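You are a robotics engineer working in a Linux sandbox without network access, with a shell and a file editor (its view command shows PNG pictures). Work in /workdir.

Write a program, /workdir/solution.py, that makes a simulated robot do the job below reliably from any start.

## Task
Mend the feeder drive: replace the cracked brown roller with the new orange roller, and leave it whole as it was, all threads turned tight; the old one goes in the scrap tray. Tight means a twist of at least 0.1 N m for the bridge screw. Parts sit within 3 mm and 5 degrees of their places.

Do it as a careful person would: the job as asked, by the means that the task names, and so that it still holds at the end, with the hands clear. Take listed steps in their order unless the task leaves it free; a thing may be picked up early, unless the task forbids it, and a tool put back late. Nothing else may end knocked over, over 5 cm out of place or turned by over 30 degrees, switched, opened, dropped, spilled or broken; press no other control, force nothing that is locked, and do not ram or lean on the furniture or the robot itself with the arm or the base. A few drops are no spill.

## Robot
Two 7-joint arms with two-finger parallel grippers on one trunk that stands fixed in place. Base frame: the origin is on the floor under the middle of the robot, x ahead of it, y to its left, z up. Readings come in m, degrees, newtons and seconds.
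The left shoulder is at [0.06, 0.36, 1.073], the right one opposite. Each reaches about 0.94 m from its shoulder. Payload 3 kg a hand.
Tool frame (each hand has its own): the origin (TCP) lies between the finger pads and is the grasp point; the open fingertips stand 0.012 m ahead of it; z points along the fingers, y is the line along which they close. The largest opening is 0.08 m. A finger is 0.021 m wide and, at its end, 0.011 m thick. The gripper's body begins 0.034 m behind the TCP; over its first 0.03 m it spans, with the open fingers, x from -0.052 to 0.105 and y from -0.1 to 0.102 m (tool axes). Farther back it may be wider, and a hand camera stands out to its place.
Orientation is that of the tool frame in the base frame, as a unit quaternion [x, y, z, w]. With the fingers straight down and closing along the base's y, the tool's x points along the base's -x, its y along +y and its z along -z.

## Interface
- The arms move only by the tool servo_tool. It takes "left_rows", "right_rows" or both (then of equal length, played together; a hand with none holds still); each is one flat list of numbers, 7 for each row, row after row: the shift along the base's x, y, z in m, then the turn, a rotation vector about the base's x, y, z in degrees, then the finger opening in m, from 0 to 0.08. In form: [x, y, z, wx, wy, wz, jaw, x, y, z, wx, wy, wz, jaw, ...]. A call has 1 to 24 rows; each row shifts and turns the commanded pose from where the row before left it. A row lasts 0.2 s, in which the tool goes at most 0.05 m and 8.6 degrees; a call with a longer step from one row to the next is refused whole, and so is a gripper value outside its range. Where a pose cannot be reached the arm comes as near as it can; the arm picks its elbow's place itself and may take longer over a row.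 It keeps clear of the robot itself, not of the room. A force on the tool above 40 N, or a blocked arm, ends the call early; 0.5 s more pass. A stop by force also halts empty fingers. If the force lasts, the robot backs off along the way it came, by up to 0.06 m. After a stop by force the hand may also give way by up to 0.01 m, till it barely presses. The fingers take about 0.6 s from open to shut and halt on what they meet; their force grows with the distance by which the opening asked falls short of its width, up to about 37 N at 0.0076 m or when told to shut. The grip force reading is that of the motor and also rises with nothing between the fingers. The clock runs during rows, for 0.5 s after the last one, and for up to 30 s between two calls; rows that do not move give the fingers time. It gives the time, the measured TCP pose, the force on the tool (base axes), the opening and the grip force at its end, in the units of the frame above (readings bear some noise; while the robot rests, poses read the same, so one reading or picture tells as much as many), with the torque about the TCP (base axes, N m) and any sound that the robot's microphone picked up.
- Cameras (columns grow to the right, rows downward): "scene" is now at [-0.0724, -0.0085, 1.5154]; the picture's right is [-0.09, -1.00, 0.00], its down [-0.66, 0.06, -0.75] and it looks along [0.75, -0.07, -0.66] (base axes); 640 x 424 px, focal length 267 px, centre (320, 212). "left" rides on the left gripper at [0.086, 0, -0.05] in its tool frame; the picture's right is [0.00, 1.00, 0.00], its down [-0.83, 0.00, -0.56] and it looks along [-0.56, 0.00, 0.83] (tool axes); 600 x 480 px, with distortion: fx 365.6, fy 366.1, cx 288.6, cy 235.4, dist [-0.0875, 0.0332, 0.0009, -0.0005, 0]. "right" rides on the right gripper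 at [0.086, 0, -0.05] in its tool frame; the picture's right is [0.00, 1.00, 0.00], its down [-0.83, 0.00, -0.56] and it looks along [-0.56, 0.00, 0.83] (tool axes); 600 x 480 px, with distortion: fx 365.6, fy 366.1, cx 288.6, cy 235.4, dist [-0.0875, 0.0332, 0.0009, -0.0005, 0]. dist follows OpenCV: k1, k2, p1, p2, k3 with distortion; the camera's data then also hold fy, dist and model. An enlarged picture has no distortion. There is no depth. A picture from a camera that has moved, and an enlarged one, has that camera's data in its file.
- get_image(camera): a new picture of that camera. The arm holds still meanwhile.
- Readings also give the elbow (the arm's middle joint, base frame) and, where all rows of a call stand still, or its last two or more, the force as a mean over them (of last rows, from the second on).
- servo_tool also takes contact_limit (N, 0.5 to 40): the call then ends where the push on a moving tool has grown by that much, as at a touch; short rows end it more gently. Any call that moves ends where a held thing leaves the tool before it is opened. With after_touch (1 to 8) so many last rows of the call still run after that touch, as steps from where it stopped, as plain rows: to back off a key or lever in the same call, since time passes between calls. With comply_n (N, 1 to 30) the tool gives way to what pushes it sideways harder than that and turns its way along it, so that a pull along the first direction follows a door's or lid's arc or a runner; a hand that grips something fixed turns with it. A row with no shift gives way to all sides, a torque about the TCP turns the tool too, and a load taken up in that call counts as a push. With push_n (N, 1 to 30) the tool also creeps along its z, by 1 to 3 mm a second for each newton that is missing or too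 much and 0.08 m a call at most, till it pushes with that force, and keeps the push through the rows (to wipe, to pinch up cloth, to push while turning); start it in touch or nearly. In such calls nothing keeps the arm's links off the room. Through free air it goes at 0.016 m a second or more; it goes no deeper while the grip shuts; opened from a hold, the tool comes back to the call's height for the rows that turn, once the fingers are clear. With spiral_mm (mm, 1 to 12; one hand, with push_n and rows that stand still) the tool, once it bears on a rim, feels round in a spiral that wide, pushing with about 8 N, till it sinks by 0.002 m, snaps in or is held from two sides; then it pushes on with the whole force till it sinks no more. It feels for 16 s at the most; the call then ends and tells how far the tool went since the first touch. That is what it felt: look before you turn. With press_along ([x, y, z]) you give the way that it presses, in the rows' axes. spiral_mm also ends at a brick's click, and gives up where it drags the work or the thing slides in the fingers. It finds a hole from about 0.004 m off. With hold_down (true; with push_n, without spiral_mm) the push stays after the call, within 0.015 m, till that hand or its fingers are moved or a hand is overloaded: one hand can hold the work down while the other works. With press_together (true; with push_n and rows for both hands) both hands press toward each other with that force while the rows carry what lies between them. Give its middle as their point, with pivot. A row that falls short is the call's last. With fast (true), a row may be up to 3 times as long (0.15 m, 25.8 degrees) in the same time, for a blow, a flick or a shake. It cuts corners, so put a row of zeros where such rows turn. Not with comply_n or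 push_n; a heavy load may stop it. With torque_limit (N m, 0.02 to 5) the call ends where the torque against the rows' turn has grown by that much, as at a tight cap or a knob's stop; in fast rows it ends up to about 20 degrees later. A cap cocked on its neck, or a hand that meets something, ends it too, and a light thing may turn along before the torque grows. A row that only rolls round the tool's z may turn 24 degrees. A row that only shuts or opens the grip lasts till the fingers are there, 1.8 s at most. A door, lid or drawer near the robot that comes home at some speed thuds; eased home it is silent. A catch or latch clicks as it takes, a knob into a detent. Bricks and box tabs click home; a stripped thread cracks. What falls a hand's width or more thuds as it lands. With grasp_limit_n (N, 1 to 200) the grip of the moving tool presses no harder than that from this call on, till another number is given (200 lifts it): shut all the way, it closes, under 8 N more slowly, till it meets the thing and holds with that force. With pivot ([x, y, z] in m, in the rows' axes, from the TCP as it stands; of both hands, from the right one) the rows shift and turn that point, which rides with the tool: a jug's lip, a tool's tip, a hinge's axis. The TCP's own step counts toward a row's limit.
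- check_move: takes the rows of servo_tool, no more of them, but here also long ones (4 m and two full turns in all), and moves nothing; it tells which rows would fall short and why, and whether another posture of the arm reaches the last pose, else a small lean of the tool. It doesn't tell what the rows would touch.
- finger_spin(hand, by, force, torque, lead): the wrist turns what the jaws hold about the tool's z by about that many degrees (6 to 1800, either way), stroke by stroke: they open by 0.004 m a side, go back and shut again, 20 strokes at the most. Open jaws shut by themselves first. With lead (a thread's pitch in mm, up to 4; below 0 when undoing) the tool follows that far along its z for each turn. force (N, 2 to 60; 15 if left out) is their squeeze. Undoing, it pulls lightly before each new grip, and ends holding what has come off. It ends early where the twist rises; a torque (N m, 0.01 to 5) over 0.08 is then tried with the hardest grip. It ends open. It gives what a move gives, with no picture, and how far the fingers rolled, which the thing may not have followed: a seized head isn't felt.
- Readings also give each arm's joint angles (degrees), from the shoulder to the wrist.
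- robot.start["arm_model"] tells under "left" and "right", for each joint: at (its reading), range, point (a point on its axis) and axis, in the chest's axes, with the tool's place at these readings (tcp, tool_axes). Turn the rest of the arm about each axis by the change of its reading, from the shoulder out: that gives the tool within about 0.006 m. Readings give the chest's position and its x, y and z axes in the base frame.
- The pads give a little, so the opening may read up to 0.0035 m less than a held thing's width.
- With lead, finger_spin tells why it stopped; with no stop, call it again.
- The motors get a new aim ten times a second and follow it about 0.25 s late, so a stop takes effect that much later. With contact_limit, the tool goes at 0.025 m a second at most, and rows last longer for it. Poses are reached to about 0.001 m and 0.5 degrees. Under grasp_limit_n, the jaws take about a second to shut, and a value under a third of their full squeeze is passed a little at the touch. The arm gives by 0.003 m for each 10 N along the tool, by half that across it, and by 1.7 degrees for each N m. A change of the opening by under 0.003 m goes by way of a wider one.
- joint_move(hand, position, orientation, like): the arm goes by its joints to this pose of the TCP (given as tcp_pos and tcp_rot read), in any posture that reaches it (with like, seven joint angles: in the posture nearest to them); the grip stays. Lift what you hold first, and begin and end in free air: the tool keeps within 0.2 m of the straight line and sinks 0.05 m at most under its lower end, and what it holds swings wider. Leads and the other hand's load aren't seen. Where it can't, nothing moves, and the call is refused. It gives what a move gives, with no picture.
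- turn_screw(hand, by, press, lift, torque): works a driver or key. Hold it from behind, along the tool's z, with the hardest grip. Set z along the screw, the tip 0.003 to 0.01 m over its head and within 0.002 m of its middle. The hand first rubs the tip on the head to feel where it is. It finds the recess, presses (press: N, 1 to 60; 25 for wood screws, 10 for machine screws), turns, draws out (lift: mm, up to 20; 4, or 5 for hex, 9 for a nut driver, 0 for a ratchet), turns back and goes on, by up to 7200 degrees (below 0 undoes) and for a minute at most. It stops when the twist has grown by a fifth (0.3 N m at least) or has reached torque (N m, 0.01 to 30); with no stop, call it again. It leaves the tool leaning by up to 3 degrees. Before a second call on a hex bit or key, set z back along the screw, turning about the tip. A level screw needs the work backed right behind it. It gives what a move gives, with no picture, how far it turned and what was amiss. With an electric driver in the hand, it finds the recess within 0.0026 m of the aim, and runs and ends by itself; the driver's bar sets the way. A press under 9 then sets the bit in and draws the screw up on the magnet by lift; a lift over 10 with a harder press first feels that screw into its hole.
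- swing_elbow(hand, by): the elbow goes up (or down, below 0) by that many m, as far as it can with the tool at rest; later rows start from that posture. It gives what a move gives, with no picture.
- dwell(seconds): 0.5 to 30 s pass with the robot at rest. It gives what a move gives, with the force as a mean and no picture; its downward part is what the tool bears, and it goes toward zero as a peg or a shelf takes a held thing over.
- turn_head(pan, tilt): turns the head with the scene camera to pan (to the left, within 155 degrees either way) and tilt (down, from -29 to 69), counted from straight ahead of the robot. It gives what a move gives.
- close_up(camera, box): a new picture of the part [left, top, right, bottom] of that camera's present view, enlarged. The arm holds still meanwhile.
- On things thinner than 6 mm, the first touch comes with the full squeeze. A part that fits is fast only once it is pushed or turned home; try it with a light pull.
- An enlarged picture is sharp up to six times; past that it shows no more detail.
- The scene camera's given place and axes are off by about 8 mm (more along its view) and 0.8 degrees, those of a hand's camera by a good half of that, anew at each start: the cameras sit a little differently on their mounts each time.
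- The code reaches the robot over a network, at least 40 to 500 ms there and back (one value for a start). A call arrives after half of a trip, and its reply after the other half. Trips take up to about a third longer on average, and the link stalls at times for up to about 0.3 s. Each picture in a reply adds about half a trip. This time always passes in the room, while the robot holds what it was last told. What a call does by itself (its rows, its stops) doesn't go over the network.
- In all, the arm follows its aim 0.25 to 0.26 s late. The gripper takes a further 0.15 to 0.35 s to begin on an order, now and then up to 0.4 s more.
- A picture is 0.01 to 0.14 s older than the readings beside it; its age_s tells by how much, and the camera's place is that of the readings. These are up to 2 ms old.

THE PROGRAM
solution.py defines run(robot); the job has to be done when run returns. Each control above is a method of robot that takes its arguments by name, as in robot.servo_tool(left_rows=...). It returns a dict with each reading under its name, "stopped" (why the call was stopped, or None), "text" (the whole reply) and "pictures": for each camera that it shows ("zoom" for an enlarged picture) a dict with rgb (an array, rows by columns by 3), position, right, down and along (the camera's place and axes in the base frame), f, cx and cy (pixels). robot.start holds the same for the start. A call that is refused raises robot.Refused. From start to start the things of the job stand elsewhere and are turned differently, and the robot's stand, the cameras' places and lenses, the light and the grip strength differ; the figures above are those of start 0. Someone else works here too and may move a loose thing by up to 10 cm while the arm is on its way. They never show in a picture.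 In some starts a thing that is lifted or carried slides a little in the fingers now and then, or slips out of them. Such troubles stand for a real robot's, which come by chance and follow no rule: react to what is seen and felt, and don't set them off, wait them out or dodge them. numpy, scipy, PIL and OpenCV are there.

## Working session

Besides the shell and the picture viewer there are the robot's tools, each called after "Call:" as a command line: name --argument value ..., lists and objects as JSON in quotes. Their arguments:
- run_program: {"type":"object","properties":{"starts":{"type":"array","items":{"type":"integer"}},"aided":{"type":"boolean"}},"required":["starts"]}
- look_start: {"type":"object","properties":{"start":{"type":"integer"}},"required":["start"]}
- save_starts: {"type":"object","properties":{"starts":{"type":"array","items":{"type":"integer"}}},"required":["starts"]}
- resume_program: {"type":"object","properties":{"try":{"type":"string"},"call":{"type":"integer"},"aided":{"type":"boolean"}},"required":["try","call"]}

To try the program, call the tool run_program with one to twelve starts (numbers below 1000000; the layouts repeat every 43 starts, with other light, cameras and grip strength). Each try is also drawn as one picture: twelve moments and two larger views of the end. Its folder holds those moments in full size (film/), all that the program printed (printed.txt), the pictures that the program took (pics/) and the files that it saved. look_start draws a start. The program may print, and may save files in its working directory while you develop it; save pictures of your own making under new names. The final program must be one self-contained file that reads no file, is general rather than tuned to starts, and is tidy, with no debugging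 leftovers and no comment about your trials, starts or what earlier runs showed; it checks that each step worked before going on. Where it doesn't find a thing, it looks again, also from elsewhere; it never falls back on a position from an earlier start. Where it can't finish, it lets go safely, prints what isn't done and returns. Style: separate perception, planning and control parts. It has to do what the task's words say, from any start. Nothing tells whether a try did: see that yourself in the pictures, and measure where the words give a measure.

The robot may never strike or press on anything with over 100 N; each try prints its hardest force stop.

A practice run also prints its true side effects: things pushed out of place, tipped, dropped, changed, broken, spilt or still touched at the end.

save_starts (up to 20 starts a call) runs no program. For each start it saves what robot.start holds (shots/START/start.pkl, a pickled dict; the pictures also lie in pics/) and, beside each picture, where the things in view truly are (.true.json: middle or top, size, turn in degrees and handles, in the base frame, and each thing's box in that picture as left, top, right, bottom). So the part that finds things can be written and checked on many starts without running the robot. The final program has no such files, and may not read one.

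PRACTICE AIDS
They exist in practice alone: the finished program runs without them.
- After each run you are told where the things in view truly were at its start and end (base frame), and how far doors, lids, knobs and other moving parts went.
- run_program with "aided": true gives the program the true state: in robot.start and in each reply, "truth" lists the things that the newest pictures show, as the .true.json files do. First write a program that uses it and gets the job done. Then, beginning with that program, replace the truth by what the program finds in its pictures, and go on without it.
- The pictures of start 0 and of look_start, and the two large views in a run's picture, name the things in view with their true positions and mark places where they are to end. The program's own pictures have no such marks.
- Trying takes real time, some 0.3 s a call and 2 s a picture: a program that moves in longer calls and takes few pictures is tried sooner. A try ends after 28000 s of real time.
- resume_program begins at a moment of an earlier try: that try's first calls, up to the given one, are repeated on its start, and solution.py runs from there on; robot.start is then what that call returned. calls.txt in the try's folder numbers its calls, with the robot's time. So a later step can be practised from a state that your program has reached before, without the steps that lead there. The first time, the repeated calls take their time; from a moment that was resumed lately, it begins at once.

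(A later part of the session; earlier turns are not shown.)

```bash
cd /workdir; cat src/3_perception.py
```

```text
# ======================================================================================================================
# Perception
# ======================================================================================================================

class View:
    """A picture with the model of the camera that took it."""

    def __init__(self, picture, frame=None):
        axes = Rotation.from_matrix(np.column_stack([picture[key] for key in ("right", "down", "along")]))
        self.frame = pose(picture["position"], axes.as_matrix()) if frame is None else frame
        self.image = picture["rgb"].astype(np.float32)
        self.size = np.array(self.image.shape[1::-1])
        self.focal = np.array([picture["f"], picture.get("fy", picture["f"])])
        self.centre = np.array([picture["cx"], picture["cy"]])
        self.distortion = np.array(picture.get("dist", np.zeros(5)), float)
        self.clear = np.ones(self.image.shape[:2], np.uint8)

    def mask_fingers(self, tool, gap):
        for side in (1, -1):
            pad = grid((-0.0105, 0.0105), (0, 0.011), (0.012, -0.008))
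            shank = np.vstack([grid((-0.0105, 0.0105), (0.004, 0.015), -0.004), grid((-0.012, 0.012), (0.006, 0.032), -0.045)])
            for body in (pad, shank):
                pixels = self.project(apply(tool, (body + (0, gap / 2, 0)) * (1, side, 1)))
                cv2.fillConvexPoly(self.clear, cv2.convexHull(pixels.astype(np.int32)), 0)

    def project(self, points):
        local = apply(inv(self.frame), points)
        x, y = np.moveaxis(local[..., :2] / np.maximum(local[..., 2:], 0.01), -1, 0)
        k1, k2, p1, p2, k3 = self.distortion
        r2 = np.minimum(x * x + y * y, 4)
        gain = 1 + r2 * (k1 + r2 * (k2 + r2 * k3))
        bent = [x * gain + 2 * p1 * x * y + p2 * (r2 + 2 * x * x), y * gain + 2 * p2 * x * y + p1 * (r2 + 2 * y * y)]
        return np.stack(bent, -1) * self.focal + self.centre

    def ray(self, pixel):
        bent = (np.asarray(pixel, float) - self.centre) / self.focal
        straight = cv2.undistortPoints(bent.reshape(1, 1, 2), np.eye(3), self.distortion).ravel()
        return self.frame[:3, :3] @ np.r_[straight, 1]

    def meet(self, pixel, z):
        """The point that a pixel shows at a height."""
        ray = self.ray(pixel)
        return self.frame[:3, 3] + ray * (z - self.frame[2, 3]) / ray[2]

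    def sees(self, points, border=8):
        pixels = self.project(points)
        inside = np.all((pixels > border) & (pixels < self.size - border), axis=-1)
        column, row = np.clip(pixels, 0, self.size - 1).astype(int).T
        return inside & (self.clear[row, column] > 0)

    def sample(self, pixels, image=None, blend=cv2.INTER_CUBIC):
        pixels = np.clip(pixels - 0.5, -9, 9999).astype(np.float32, copy=False)
        return cv2.remap(self.image if image is None else image, pixels, None, blend)

    @cached_property
    def features(self):
        """Maps of brightness, of edge strength and of each colour, free of the camera's colour cast."""
        smooth = cv2.GaussianBlur(self.image, (0, 0), 0.8)
        greys = smooth[np.ptp(smooth, axis=2) < 0.3 * smooth.max(axis=2)]
        tint = np.median(greys[greys.sum(axis=1) >= np.median(greys.sum(axis=1))], axis=0)
        red, green, blue = np.moveaxis(smooth / tint, 2, 0)
        total = red + green + blue + 0.1
        redness, yellowness, light = (red - green) / total, (green - blue) / total, np.log(total / 3.1)
        strength, hue = np.hypot(redness, yellowness), np.degrees(np.arctan2(yellowness, redness))
        maps = {"light": light, "redness": redness,
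                "edge": np.minimum(np.hypot(*np.gradient(light)), 0.06) / 0.06,
                "black": np.clip(-light, 0, 1) * np.clip(cv2.blur(redness - yellowness, (5, 5)) / 0.06, 0.15, 1) * (cv2.dilate(redness, np.ones((5, 5))) < 0.13),
                "red": (strength > 0.17) & (hue > -25) & (hue < 12),
                "orange": (strength > 0.26) & (hue > 13) & (hue < 47),
                "yellow": (strength > 0.13) & (hue > 48) & (hue < 95),
                "brown": (strength > 0.08) & (strength < 0.28) & (hue > -10) & (hue < 40) & (light < -0.3)}
        return {name: values.astype(np.float32) * self.clear for name, values in maps.items()}


# ---- Coarse search. A clue says that a feature is higher at some points of a thing than at others, and by how much.

def line(start, end, count=9):
    return np.linspace(start, end, count)


def clues_for(thing):
    if thing is DRIVE:
        beside = line((-0.08, -0.031, PLATE_TOP), (0.085, -0.03, PLATE_TOP))
        rim = np.vstack([line((-0.1, -0.051, PLATE_TOP), (0.1, -0.051, PLATE_TOP), 3), beside,
                         line((0.1, -0.04, PLATE_TOP), (0.1, 0.04, PLATE_TOP), 5)])
        surround = np.vstack([line((-0.1, -0.075, 0), (0.1, -0.075, 0)), line((0.13, -0.04, 0), (0.13, 0.04, 0), 5)])
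        white = line((-0.074, -0.044, PLATE_TOP), (-0.006, -0.044, PLATE_TOP))
        red = line((0.041, -0.043, PLATE_TOP), (0.079, -0.043, PLATE_TOP))
        return [("light", white, beside, 0.6), ("light", surround, rim, 0.6), ("redness", red, beside[5:], 0.17),
                ("redness", red, line((0.041, -0.064, PLATE_TOP), (0.079, -0.064, PLATE_TOP)), 0.17)]
    if thing is TRAY:
        return [("red", grid(np.linspace(-0.058, 0.058, 7), np.linspace(-0.043, 0.043, 5), 0.02),
                 np.vstack([grid((-0.08, 0.08), np.linspace(-0.04, 0.04, 5), 0.02),
                            grid(np.linspace(-0.05, 0.05, 5), (-0.065, 0.065), 0.02)]), 0.9)]
    if thing is DRIVER:
        return [("yellow", circle(0.009, (0, 0, 0.195), 8), circle(0.035, (0, 0, 0.195), 8), 0.9),
                ("light", circle(0.035, (0, 0, 0.15), 8), circle(0.005, (0, 0, 0.15), 8), 0.8)]
    middle = (0, 0, 0.75 * thing.height)
    if thing is BRIDGE:
        return [("black", circle(0.003, middle, 6), circle(0.02, middle, 12), 0.5)]
    if thing is FALLEN:
        handle, shaft = line((0, -0.02, 0.024), (0, 0.02, 0.024)), line((0, 0.075, 0.01), (0, 0.12, 0.01))
        return [("yellow", circle(0.006, (0, 0.044, 0.024), 8), circle(0.027, (0, 0.044, 0.024), 12), 0.8),
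                ("black", handle, np.vstack([handle + (x, 0, 0) for x in (-0.028, 0.028)]), 0.35),
                ("edge", shaft, np.vstack([shaft + (x, 0, 0) for x in (-0.016, 0.016)]), 0.6)]
    return [(thing.colour, circle(0.6 * thing.radius, middle, 12), circle(1.9 * thing.radius, middle, 12), 0.9)]


def search(view, clues, area, yaws=(0,), step=0.003, doubted=()):
    """The level pose within an area that meets the clues best, and how well: about 1 where the thing is.

    Places that are doubted come later.
    """
    margin = int(max(norm(points[:, :2], axis=1).max() for clue in clues for points in clue[1:3]) / step) + 1
    xs, ys = (np.arange(low - margin * step, high + margin * step, step) for low, high in area)
    distance = norm(view.frame[:3, 3] - (xs.mean(), ys.mean(), BENCH))
    cell, layers = np.ones([int(step * view.focal[0] / distance / 2) * 2 + 1] * 2, np.uint8), {}

    def mean_at(feature, points, yaw):
        key = feature, points[0, 2]
        if key not in layers:
            pixels = view.project(grid(xs, ys, BENCH + key[1])).reshape(len(xs), len(ys), 2)
            image = cv2.dilate(view.features[feature], cell) if feature == "edge" else view.features[feature]
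            layers[key] = cv2.GaussianBlur(view.sample(pixels, cv2.blur(image, cell.shape)), (0, 0), 0.6)
        cells = np.rint(points @ turn("z", yaw).T / step).astype(int) + margin
        rows, columns = weight.shape
        return sum(layers[key][i:i + rows, j:j + columns] for i, j, _ in cells) / len(cells)

    weight = np.ones((len(xs) - 2 * margin, len(ys) - 2 * margin))
    for x, y in doubted:
        weight[np.hypot(xs[margin:-margin, None] - x, ys[margin:-margin] - y) < 0.015] *= 0.6
    results = []
    for yaw in yaws:
        met = [np.clip((mean_at(feature, high, yaw) - mean_at(feature, low, yaw)) / full, 0, 1.5)
               for feature, high, low, full in clues]
        score = cv2.GaussianBlur(np.prod(met, axis=0) ** (1 / len(met)), (0, 0), 0.6)
        i, j = np.unravel_index((score * weight).argmax(), score.shape)
        results.append((score[i, j] * weight[i, j], flat((xs[i + margin], ys[j + margin], BENCH), yaw), score[i, j]))
    return max(results, key=lambda result: result[0])[1:]


def around(frame, span):
    return [(value - span, value + span) for value in frame[:2, 3]]


def spot(view, thing, area=AREA, doubted=()):
    """Where a thing stands, to a few millimetres of what the camera tells, or None."""
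    yaws = {DRIVE: range(-180, 180, 4), FALLEN: range(-180, 180, 4), TRAY: range(-180, 0, 10)}.get(thing, (0,))
    found, score = search(view, clues_for(thing), area, yaws, 0.002 if isinstance(thing, Part) else 0.003, doubted)
    return found if score > (0.35 if isinstance(thing, Part) else 0.5) else None


# ---- Fine fit. An edge is a row: a point, the direction there, and the colour by which the inner side stands out.

TINTS = {"light": np.full(3, 1 / 3), "dark": np.full(3, -1 / 3), "any": np.zeros(3),
         "red": np.array([1, -0.5, -0.5]), "brown": np.array([1, -0.5, -0.5]),
         "orange": np.array([1, -0.2, -0.8]), "yellow": np.array([0.5, 0.5, -1])}


def segments(starts, ends, tint, spacing):
    """Evenly spaced edges along straight lines."""
    steps = ends - starts
    counts = np.maximum(1, np.rint(norm(steps, axis=1) / spacing)).astype(int)
    shares = np.concatenate([(np.arange(count) + 0.5) / count for count in counts])[:, None]
    starts, steps = np.repeat(starts, counts, axis=0), np.repeat(steps, counts, axis=0)
    return np.c_[starts + shares * steps, steps / norm(steps, axis=1, keepdims=True), np.tile(TINTS[tint], (len(steps), 1))]


def loop(corners, tint, spacing=0.004):
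    """The edges of a polygon that runs counter-clockwise."""
    return segments(corners, np.roll(corners, -1, axis=0), tint, spacing)


def spacing_in(view, frame):
    return 4 * norm(frame[:3, 3] - view.frame[:3, 3]) / view.focal[0]


def outline(view, frame, points, tint):
    """The silhouette of a convex body."""
    return loop(points[ConvexHull(view.project(apply(frame, points))).vertices[::-1]], tint, spacing_in(view, frame))


def averted(view, frame, edges, margin=0):
    """For the edges of a top face: whether the wall below is turned away from the camera."""
    camera = apply(inv(frame), view.frame[:3, 3])
    return np.sum((camera - edges[:, :3]) * np.cross(edges[:, 3:6], (0, 0, 1)), axis=1) < margin


def drive_edges(view, frame, closed):
    plate = loop(rectangle((-0.11, 0.11), (-0.055, 0.055), 0.0145), "dark", 0.011)
    edges = [loop(rectangle((-0.08, 0), (-0.0494, -0.0382), PLATE_TOP), "light"),
             loop(rectangle((0.035, 0.085), (-0.0498, -0.0358), PLATE_TOP), "red"), plate[averted(view, frame, plate)]]
    if closed:
        bridge = loop(rectangle((-0.082, 0.082), (-0.012, 0.012), BRIDGE_TOP), "light", 0.006)
        edges.append(bridge[averted(view, frame, bridge, 0.04)])
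    else:
        edges += [loop(circle(0.0025, (u, 0, 0.047), 10), "dark") for u in POSTS]
    return np.vstack(edges)


def part_edges(view, frame, pieces):
    """The outlines of a part's pieces and the marks on their faces, as far as they show."""
    camera_z = apply(inv(frame), view.frame[:3, 3])[2]
    edges, nearer = [], []
    for piece in pieces[::-1] if camera_z > 0 else pieces:
        marks = [loop(mark, tint, spacing_in(view, frame)) for mark, tint in piece.marks
                 if (camera_z > mark[0, 2]) == (mark[0, 2] > piece.corners[:, 2].mean())]
        shown = np.vstack([outline(view, frame, piece.corners, piece.colour), *marks])
        for hull in nearer:
            shown = shown[np.any(view.project(apply(frame, shown[:, :3])) @ hull[:, :2].T + hull[:, 2] > 2, axis=1)]
        edges.append(shown)
        nearer.append(ConvexHull(view.project(apply(frame, piece.corners))).equations)
    edges = np.vstack(edges)
    return edges[np.sort(np.unique(view.project(apply(frame, edges[:, :3])) // 4, axis=0, return_index=True)[1])]


def pad_edges(gap):
    """The outer edges of the two finger pads, in the tool's frame."""
    lines = np.array([((86, 27, 108.4), (86, 77, 108.4)), ((86, 94, 95), (87, 94, -35)),
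                      ((73, 80, -48), (-67, 80, -48)), ((-81, 67, -48), (-81, 33, -48))]) * 1e-4 + (0, gap / 2, 0)
    lines = np.vstack([lines[:, ::-1], lines * (1, -1, 1)])
    return segments(lines[:, 0], lines[:, 1], "dark", 0.0013)


def crosswise(directions):
    return directions[:, ::-1] * (-1, 1)


def in_picture(view, frame, edges):
    """The edges' pixels and their outward normals."""
    pixels = view.project(apply(frame, edges[:, :3]))
    along = view.project(apply(frame, edges[:, :3] + 1e-4 * edges[:, 3:6])) - pixels
    return pixels, crosswise(along) / norm(along, axis=1, keepdims=True)


def strength(steps):
    return np.abs(steps) @ TINTS["light"].astype(np.float32)


def contrast(steps, edges):
    tints = edges[:, 6:].astype(np.float32)
    return np.where(tints.any(axis=1), sum(steps[..., i] * tints[:, i] for i in range(3)), strength(steps))


def best_shift(view, frame, edges, freedom):
    """The shift, along the first two free axes and in units of their freedom, that meets the most edges, and their mean step."""
    pixels, normals = in_picture(view, frame, edges)
    axes = np.flatnonzero(freedom[:3] > 0.001)[:2]
    flows = np.array([in_picture(view, frame @ pose(np.eye(3)[axis] * freedom[axis]), edges)[0] - pixels for axis in axes])
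    ranges = [np.linspace(-1, 1, 2 * int(min(30, norm(flow, axis=1).mean() / 1.5)) + 3) for flow in flows]
    shifts = np.stack(np.meshgrid(*ranges), -1).reshape(-1, len(axes))
    pixels = np.float32(pixels + np.tensordot(shifts, flows, 1))
    across, along = (view.sample(pixels - way, blend=cv2.INTER_LINEAR) - view.sample(pixels + way, blend=cv2.INTER_LINEAR)
                     for way in np.float32([normals, crosswise(normals)]) * 1.5)
    steps = np.clip(contrast(across, edges) - 2 * strength(along), 0, 10).mean(axis=1)
    return shifts[steps.argmax()] @ np.eye(6)[axes], steps.max()


def trace(view, frame, edges, reach):
    """For each edge the strongest step within reach across it: its pixel, the normal, and whether there is one."""
    pixels, normals = in_picture(view, frame, edges)
    offsets = np.arange(-reach - 2, reach + 2.01, 0.5)
    across = pixels + normals * offsets[:, None, None]
    profile = sum(view.sample(across + side * crosswise(normals)) for side in (-1, 0, 1)) / 3
    steps = contrast(-2 * gaussian_filter1d(profile, 1.2, axis=0, order=1), edges)
    peak = steps[4:-4].argmax(axis=0) + 4
    before, top, after = (steps[peak + side, np.arange(len(edges))] for side in (-1, 0, 1))
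    offset = offsets[peak] + 0.5 * np.clip(0.5 * (before - after) / np.minimum(before - 2 * top + after, -1e-6), -1, 1)
    return pixels + normals * offset[:, None], normals, (top > 3) & (peak > 4) & (peak < len(offsets) - 5)
< truncated lines 270-304 >
...f share > least:
            best, least = found, share
        if share > 0.75:
            break
    return best


def fit_drive(view, guess, closed, tilt=0.1):
    guesses = [guess @ flat((0, 0, 0), yaw) for yaw in (0, 1.5, -1.5, 3, -3)]
    return best_fit(view, guesses, drive_edges(view, guess, closed), (0.012, 0.012, 0.01, tilt, tilt, 2.5), 0.45)


def anchored_edges(view, pieces, anchor, local):
    """A part's edges in the frame of an anchor, in which it has a local pose."""
    edges = part_edges(view, anchor @ local, pieces)
    return np.c_[apply(local, edges[:, :3]), edges[:, 3:6] @ local[:3, :3].T, edges[:, 6:]]


def fit_part(view, pieces, anchor, local, freedom):
    """Fits a part that is free to shift along and to turn about the axes of an anchor."""
    for _ in range(2):
        anchor, share = fit(view, anchor, anchored_edges(view, pieces, anchor, local), freedom)
    return anchor @ local, share


def fit_resting(view, part, guess, span):
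    """Fits a part that rests about as guessed, within a span. One that rests firmly keeps its tilt and its height."""
    anchor, tilt = pose(apply(guess, part.waist)), part.wobble
    local = inv(anchor) @ guess
    if is_flat(guess):
        local, tilt = pose(rotation=align(guess[:3, 2], (0, 0, np.sign(guess[2, 2])))) @ local, 1e-3
    found, share = fit_part(view, part.pieces, anchor, local, (span, span, 0.003, tilt, tilt, 3 if part.oblong else 8))
    ray, rise = apply(found, part.waist) - view.frame[:3, 3], part.lowest(guess) - part.lowest(found)
    return pose(ray * rise / ray[2]) @ found if tilt <= 1 else found, share - 20 * abs(rise)


def supports(part, point):
    """The heights at which a part may rest with its middle at a point of the drive's frame."""
    inside = min(0.11 - abs(point[0]), 0.055 - abs(point[1]))
    rules = [(0, inside < 0.012 or part.oblong), (PLATE_TOP, inside > -0.012), (0.037, inside > 0), (BRIDGE_TOP, inside > 0.02),
             (GUIDE_TOP, part.oblong and inside > -0.012 and point[1] > 0)]
    if part.seat is not None:
        rules.append((part.seat[2, 3], norm(point[:2] - part.seat[:2, 3]) < 0.01))
    return [height for height, holds in rules if holds]


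def sinks_into(part, place, drive):
    """Whether a pose would put some of a part inside the drive's plate."""
    return np.all(np.abs(apply(inv(drive) @ place, part.corners)) < (0.105, 0.05, PLATE_TOP - 0.007), axis=1).any()


def colour_spot(part, place):
    """The point at which a part shows its colour. The bridge does so on whichever face of its knob is up."""
    corners = apply(place, part.corners if part in SCREWS else part.pieces[-1].corners)
    return np.r_[corners.mean(axis=0)[:2], corners[:, 2].max() if part is BRIDGE else corners[:, 2].mean()]


def colour_met(view, part, place):
    """From 0 to 1, how far the picture has a part's colour where it should."""
    if not part.colour:
        return 0.28
    pixels = view.project(circle(0.004 if part is BRIDGE else 0.6 * part.radius, colour_spot(part, place), 12))
    return np.clip(view.sample(pixels[None], view.features[part.colour]).mean(), 0, 1)


def bearings(view, point):
    """The yaws in which long straight edges pass a point, the plainest first."""
    yaws, scores, strip = np.arange(0, 180), [], grid(np.linspace(-0.075, 0.075, 40), np.arange(-0.025, 0.025, 0.0005), 0)
    for yaw in yaws:
        points = apply(flat(point, yaw), strip)
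        colours = view.sample(view.project(points).reshape(40, -1, 2), blend=cv2.INTER_LINEAR)
        steps = np.minimum(strength(colours[:, 2:] - colours[:, :-2]), 12) * view.sees(points).reshape(40, -1)[:, 1:-1]
        profile = steps.mean(axis=0)
        scores.append(np.sort(profile)[-6:].mean() - np.median(profile))
    scores = np.array(scores)
    peaks = yaws[scores == maximum_filter1d(scores, 7, mode="wrap")]
    return sorted(peaks, key=lambda yaw: -scores[yaw])[:2]


def lengthwise(view, part, point, tilt, bearings):
    """The yaws at which a tilted oblong part would show along one of some bearings."""
    yaws, axis = np.arange(0, 360.5, 0.5), tilt[:, np.argmax(np.ptp(part.corners, axis=0))]
    axes = Rotation.from_euler("z", yaws[:, None], degrees=True).apply(axis)
    planes = [np.cross(point - view.frame[:3, 3], turn("z", bearing)[:, 0]) for bearing in bearings]
    return yaws[np.nonzero(np.diff(np.sign(planes @ axes.T)))[1]]


def postures(view, part, point, drive):
    """The ways in which a part that shows at a point may rest, the likeliest first."""
    freedom = np.array([0.8, 0.8, 0, 0, 0, 0]) * part.radius
    lines, likely = bearings(view, point) if part.oblong else None, []
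    for level, (pitch, roll) in product((0, PLATE_TOP, 0.019, GUIDE_TOP, 0.037, 0.047, BRIDGE_TOP), part.rests):
        guesses, tilt = [], turn("xy", (roll, pitch))
        for yaw in lengthwise(view, part, point, tilt, lines) if part.oblong else range(0, 360, 12 if roll % 180 else 360):
            local = pose(rotation=turn("z", yaw) @ tilt)
            local = pose(-colour_spot(part, local)) @ local
            anchor = pose(view.meet(view.project(point), BENCH + level - part.lowest(local)))
            if level in supports(part, (inv(drive) @ anchor)[:3, 3]):
                edges = anchored_edges(view, part.pieces, anchor, local)
                shift, step = best_shift(view, anchor, edges[::len(edges) // 100 + 1], freedom)
                guess = anchor @ twist(shift * freedom) @ local
                if not sinks_into(part, guess, drive):
                    guesses.append((step * (0.4 + colour_met(view, part, guess)), guess))
        likely += sorted(guesses, key=lambda guess: -guess[0])[:2 if part.oblong else 4]
    return [guess for _, guess in sorted(likely, key=lambda guess: -guess[0])]


def locate(view, part, point, drive, witness=None):
    """The pose of a part that shows at a point, or None. A second view, from elsewhere, may bear witness to it."""
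    best, best_score = None, 0.57
    for guess in postures(view, part, point, drive)[:30]:
        found, share = fit_resting(view, part, guess, part.radius / 3)
        score = share + 0.4 * colour_met(view, part, found)
        if part.oblong and witness is not None and share > 0.2 and witness.sees(found[None, :3, 3])[0]:
            seconded = fit(witness, found, part_edges(witness, found, part.pieces), (0.0015,) * 3 + (1,) * 3)[1]
            score = (score + seconded + 0.4 * colour_met(witness, part, found)) / 2
        score += part.poise * is_flat(found)
        if score > best_score:
            best, best_score = found, score
    return best


def lookalikes(view, part, middle, span):
    """The points round one at which the outline of a small part shows, in any of its rests, the plainest first."""
    down, right = np.gradient(cv2.GaussianBlur(view.image.mean(axis=2), (0, 0), 0.8))
    across = [np.abs(right * np.cos(angle) + down * np.sin(angle)) for angle in np.linspace(0, np.pi, 12, False, dtype=np.float32)]
    steps = [cv2.dilate(np.clip(across[i] - 2 * across[i - 6], 0, 4) * view.clear, np.ones((3, 3))) for i in range(12)]
    steps = np.pad([step - cv2.blur(step, (15, 15)) for step in steps], ((0, 0), (250, 250), (250, 250)))
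    cells = middle + grid(*[np.arange(-span, span + 0.001, 0.03)] * 2, 0)
    poses = [pose(rotation=turn("xyz", (roll, pitch, yaw))) for pitch, roll in part.rests for yaw in range(0, 360, 30 if roll % 180 else 360)]
    matches, points = [], []
    for cell, local in product(cells[view.sees(cells, -30)], poses):
        frame = pose(cell - colour_spot(part, local)) @ local
        reach = min(100, int(0.02 * view.focal[0] / norm(cell - view.frame[:3, 3])))
        pixels, normals = in_picture(view, frame, part_edges(view, frame, part.pieces))
        ways = np.rint(np.arctan2(normals[:, 1], normals[:, 0]) * 12 / np.pi).astype(int) % 12
        score = np.mean([steps[way, row:row + 2 * reach, column:column + 2 * reach]
                         for way, (column, row) in zip(ways, (pixels + 250 - reach).astype(int))], axis=0)
        pixel = view.project(cell) + np.unravel_index(score.argmax(), score.shape)[::-1] - reach
        matches.append((score.max(), view.meet(pixel, cell[2])))
    for _, point in sorted(matches, key=lambda match: -match[0]):
        if all(norm(point - other) > 0.008 for other in points):
            points.append(point)
    return points


def agree(part, first, second):
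    """Whether two poses of a part are alike, as far as its looks tell."""
    axes = np.abs(np.sum(first[:3, :3] * second[:3, :3], axis=0))
    apart = norm(apply(first, part.waist) - apply(second, part.waist))
    return apart < 0.005 and axes[2] > 0.96 and (axes[0] > 0.996 or not part.oblong)


def confirm(view, part, place):
    """A part's pose if it is plainly where it's thought to be, else None."""
    found, share = fit_resting(view, part, place, 0.006)
    return found if share > 0.42 and agree(part, found, place) else None


def fit_held(view, part, tool, held):
    """A held part's pose in the tool's frame: as before, unless it has plainly slid or tipped. None if it doesn't show."""
    pieces, tilt = (part.pieces[1:], 1e-3) if part is BRIDGE else (part.pieces, 5)
    found, share = fit_part(view, pieces, tool, held, (1e-5, 3e-4, 0.008, 1e-3, tilt, 1e-3))
    found = inv(tool) @ found
    if share < 0.25:
        return None
    return found if abs(found[2, 3] - held[2, 3]) > 0.003 or lean_of(found) > 8 else held


def find_cap(view, near):
    """Where the standing screwdriver is, by the middle of its yellow cap, or None."""
    guess = spot(view, DRIVER, around(near, 0.04))
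    if guess is None:
        return None
    cap, camera = apply(guess, (0, 0, CAP_MIDDLE)), view.frame[:3, 3]
    _, labels, stats, middles = cv2.connectedComponentsWithStats(np.uint8(view.features["yellow"]))
    column, row = np.int32(np.clip(view.project(cap), 0, view.size - 1))
    label = labels[row, column]
    across = np.sqrt(stats[label, cv2.CC_STAT_AREA]) * apply(inv(view.frame), cap)[2] / view.focal[0]
    ray = view.ray(middles[label] + 0.5)
    return flat(camera + ray * (cap[2] - camera[2]) / ray[2] - (0, 0, CAP_MIDDLE)) if 0.018 < across < 0.04 else None


def tip_pixel(view, guess):
    """The pixel of the held screwdriver's dark tip, which shows over bare bench at the top of its shaft, or None."""
    millimetre = 0.001 * view.focal[0] / apply(inv(view.frame), guess)[2]
    light = view.features["light"]
    blurred, apart = cv2.blur(light, (int(3 * millimetre),) * 2), int(6 * millimetre)
    beside = np.min([np.roll(blurred, shift, axis) for shift, axis in ((apart, 1), (-apart, 1), (apart, 0))], axis=0)
    darker = (beside - blurred)[apart:-apart, apart:-apart]
    row, column = np.unravel_index(darker.argmax(), darker.shape)
    tip = light[row:row + 2 * apart, column:column + 2 * apart] < blurred[row + apart, column + apart] + darker.max() / 2
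    top = np.argmax(tip.sum(axis=1) > 2.5 * millimetre)
    columns = np.nonzero(tip[top + int(1.5 * millimetre):top + int(4 * millimetre)])[1]
    if darker.max() < 0.3 or not columns.size:
        return None
    return np.array([column + columns.mean() + 0.5, row + top - 0.2 * millimetre])


def fit_pads(view, tool, gap):
    """The tool's pose as the camera sees it, or None."""
    guesses = [pose(view.frame[:3, 2] * depth) @ tool for depth in sorted(np.arange(-0.03, 0.031, 0.003), key=abs)]
    return best_fit(view, guesses, pad_edges(gap), (0.012, 0.012, 0.005, 1e-3, 1e-3, 0.6), 0.7)


def find_drive(view, guess, closed, tilt=0.1):
    found = fit_drive(view, guess, closed, tilt)
    if found is None:
        guess = spot(view, DRIVE, around(guess, 0.13))
        found = None if guess is None else fit_drive(view, guess, closed, tilt)
    return found


def hole_rows(view, middle, span):
    """The middles of the rows of four dark spots, spaced like the bridge's holes, near a point; the plainest first."""
    millimetre = 0.001 * view.focal[0] / norm(middle - view.frame[:3, 3])
    light = cv2.GaussianBlur(view.features["light"], (0, 0), 1.5 * millimetre)
    shifts = np.int32(circle(8 * millimetre, count=8)[:, :2])
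    darker = np.min([np.roll(light, shift, (0, 1)) for shift in shifts], axis=0) - light
    peaks = np.argwhere((darker == maximum_filter(darker, int(8 * millimetre))) & (darker > 0.12))
    spots, rows = np.array([view.meet(pixel[::-1] + 0.5, middle[2]) for pixel in peaks]), []
    for first, last in combinations(spots, 2):
        centre, length = (first + last) / 2, norm(last - first)
        if 0.122 < length < 0.17 and norm(centre - middle) < span:
            along, across, _ = np.abs(apply(inv(flat(centre, heading(last - first))), spots).T) * 2 * POSTS[0] / length
            on_it = (along < 0.08) & (across < 0.009)
            inner = np.hypot(along - ROLLER_PIN, 3 * across) < 0.005
            if inner.sum() == 2 and on_it.sum() < 6:
                rows.append((darker[tuple(peaks[inner].T)].min(), centre))
    return [centre for _, centre in sorted(rows, key=lambda row: -row[0])]


def holds_roller(view, tray):
    """Whether a roller's bright bush shows in the tray."""
    top = (0, 0, 0.004 + OLD_ROLLER.height)
    return search(view, [("light", circle(0.0065, top, 8), circle(0.014, top, 12), 0.6)], around(tray, 0.035))[1] > 0.45


# ---- The rest of the bench

CELL, NO_BENCH, LOW, TALL = 0.005, 0.001, 0.025, 0.27
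CELLS = np.stack(np.meshgrid(*(np.arange(low, high, CELL) for low, high in AREA), [BENCH], indexing="ij"), -1)[:, :, 0]


def silhouettes(view, places):
    mask = np.zeros_like(view.clear)
    for thing, frame in places.items():
        body = apply(frame, np.vstack([thing.top, thing.top * (1, 1, 0)]))
        cv2.fillConvexPoly(mask, cv2.convexHull(view.project(body).astype(np.int32)), 1)
    return mask


def clutter(view, places):
    """For each cell the height of whatever stands there, apart from the things at these places."""
    known = cv2.dilate(silhouettes(view, places), np.ones((13, 13), np.uint8))
    smooth = cv2.morphologyEx(np.uint8(view.features["edge"] < 0.5), cv2.MORPH_OPEN, np.ones((3, 3), np.uint8))
    labels = cv2.connectedComponents(smooth, connectivity=4)[1]
    beside = cv2.dilate(known, np.ones((15, 15), np.uint8)) > known
    bench = labels == np.bincount(labels[beside & (labels > 0)]).argmax()
    bench &= np.abs(view.features["light"] - np.median(view.features["light"][bench])) < 0.35
    bench = cv2.morphologyEx(bench | known, cv2.MORPH_CLOSE, np.ones((5, 5), np.uint8))
    bare = view.sample(view.project(CELLS), bench.astype(np.float32)) > 0.5
    standing = np.uint8(np.maximum.accumulate(bare, axis=0) & ~bare)
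    standing = cv2.morphologyEx(standing, cv2.MORPH_OPEN, np.ones((3, 3), np.uint8))
    tall = cv2.morphologyEx(standing, cv2.MORPH_OPEN, cv2.getStructuringElement(cv2.MORPH_ELLIPSE, (17, 17)))
    return np.select([tall > 0, standing > 0, ~bare], [TALL, LOW, NO_BENCH], 0)
```

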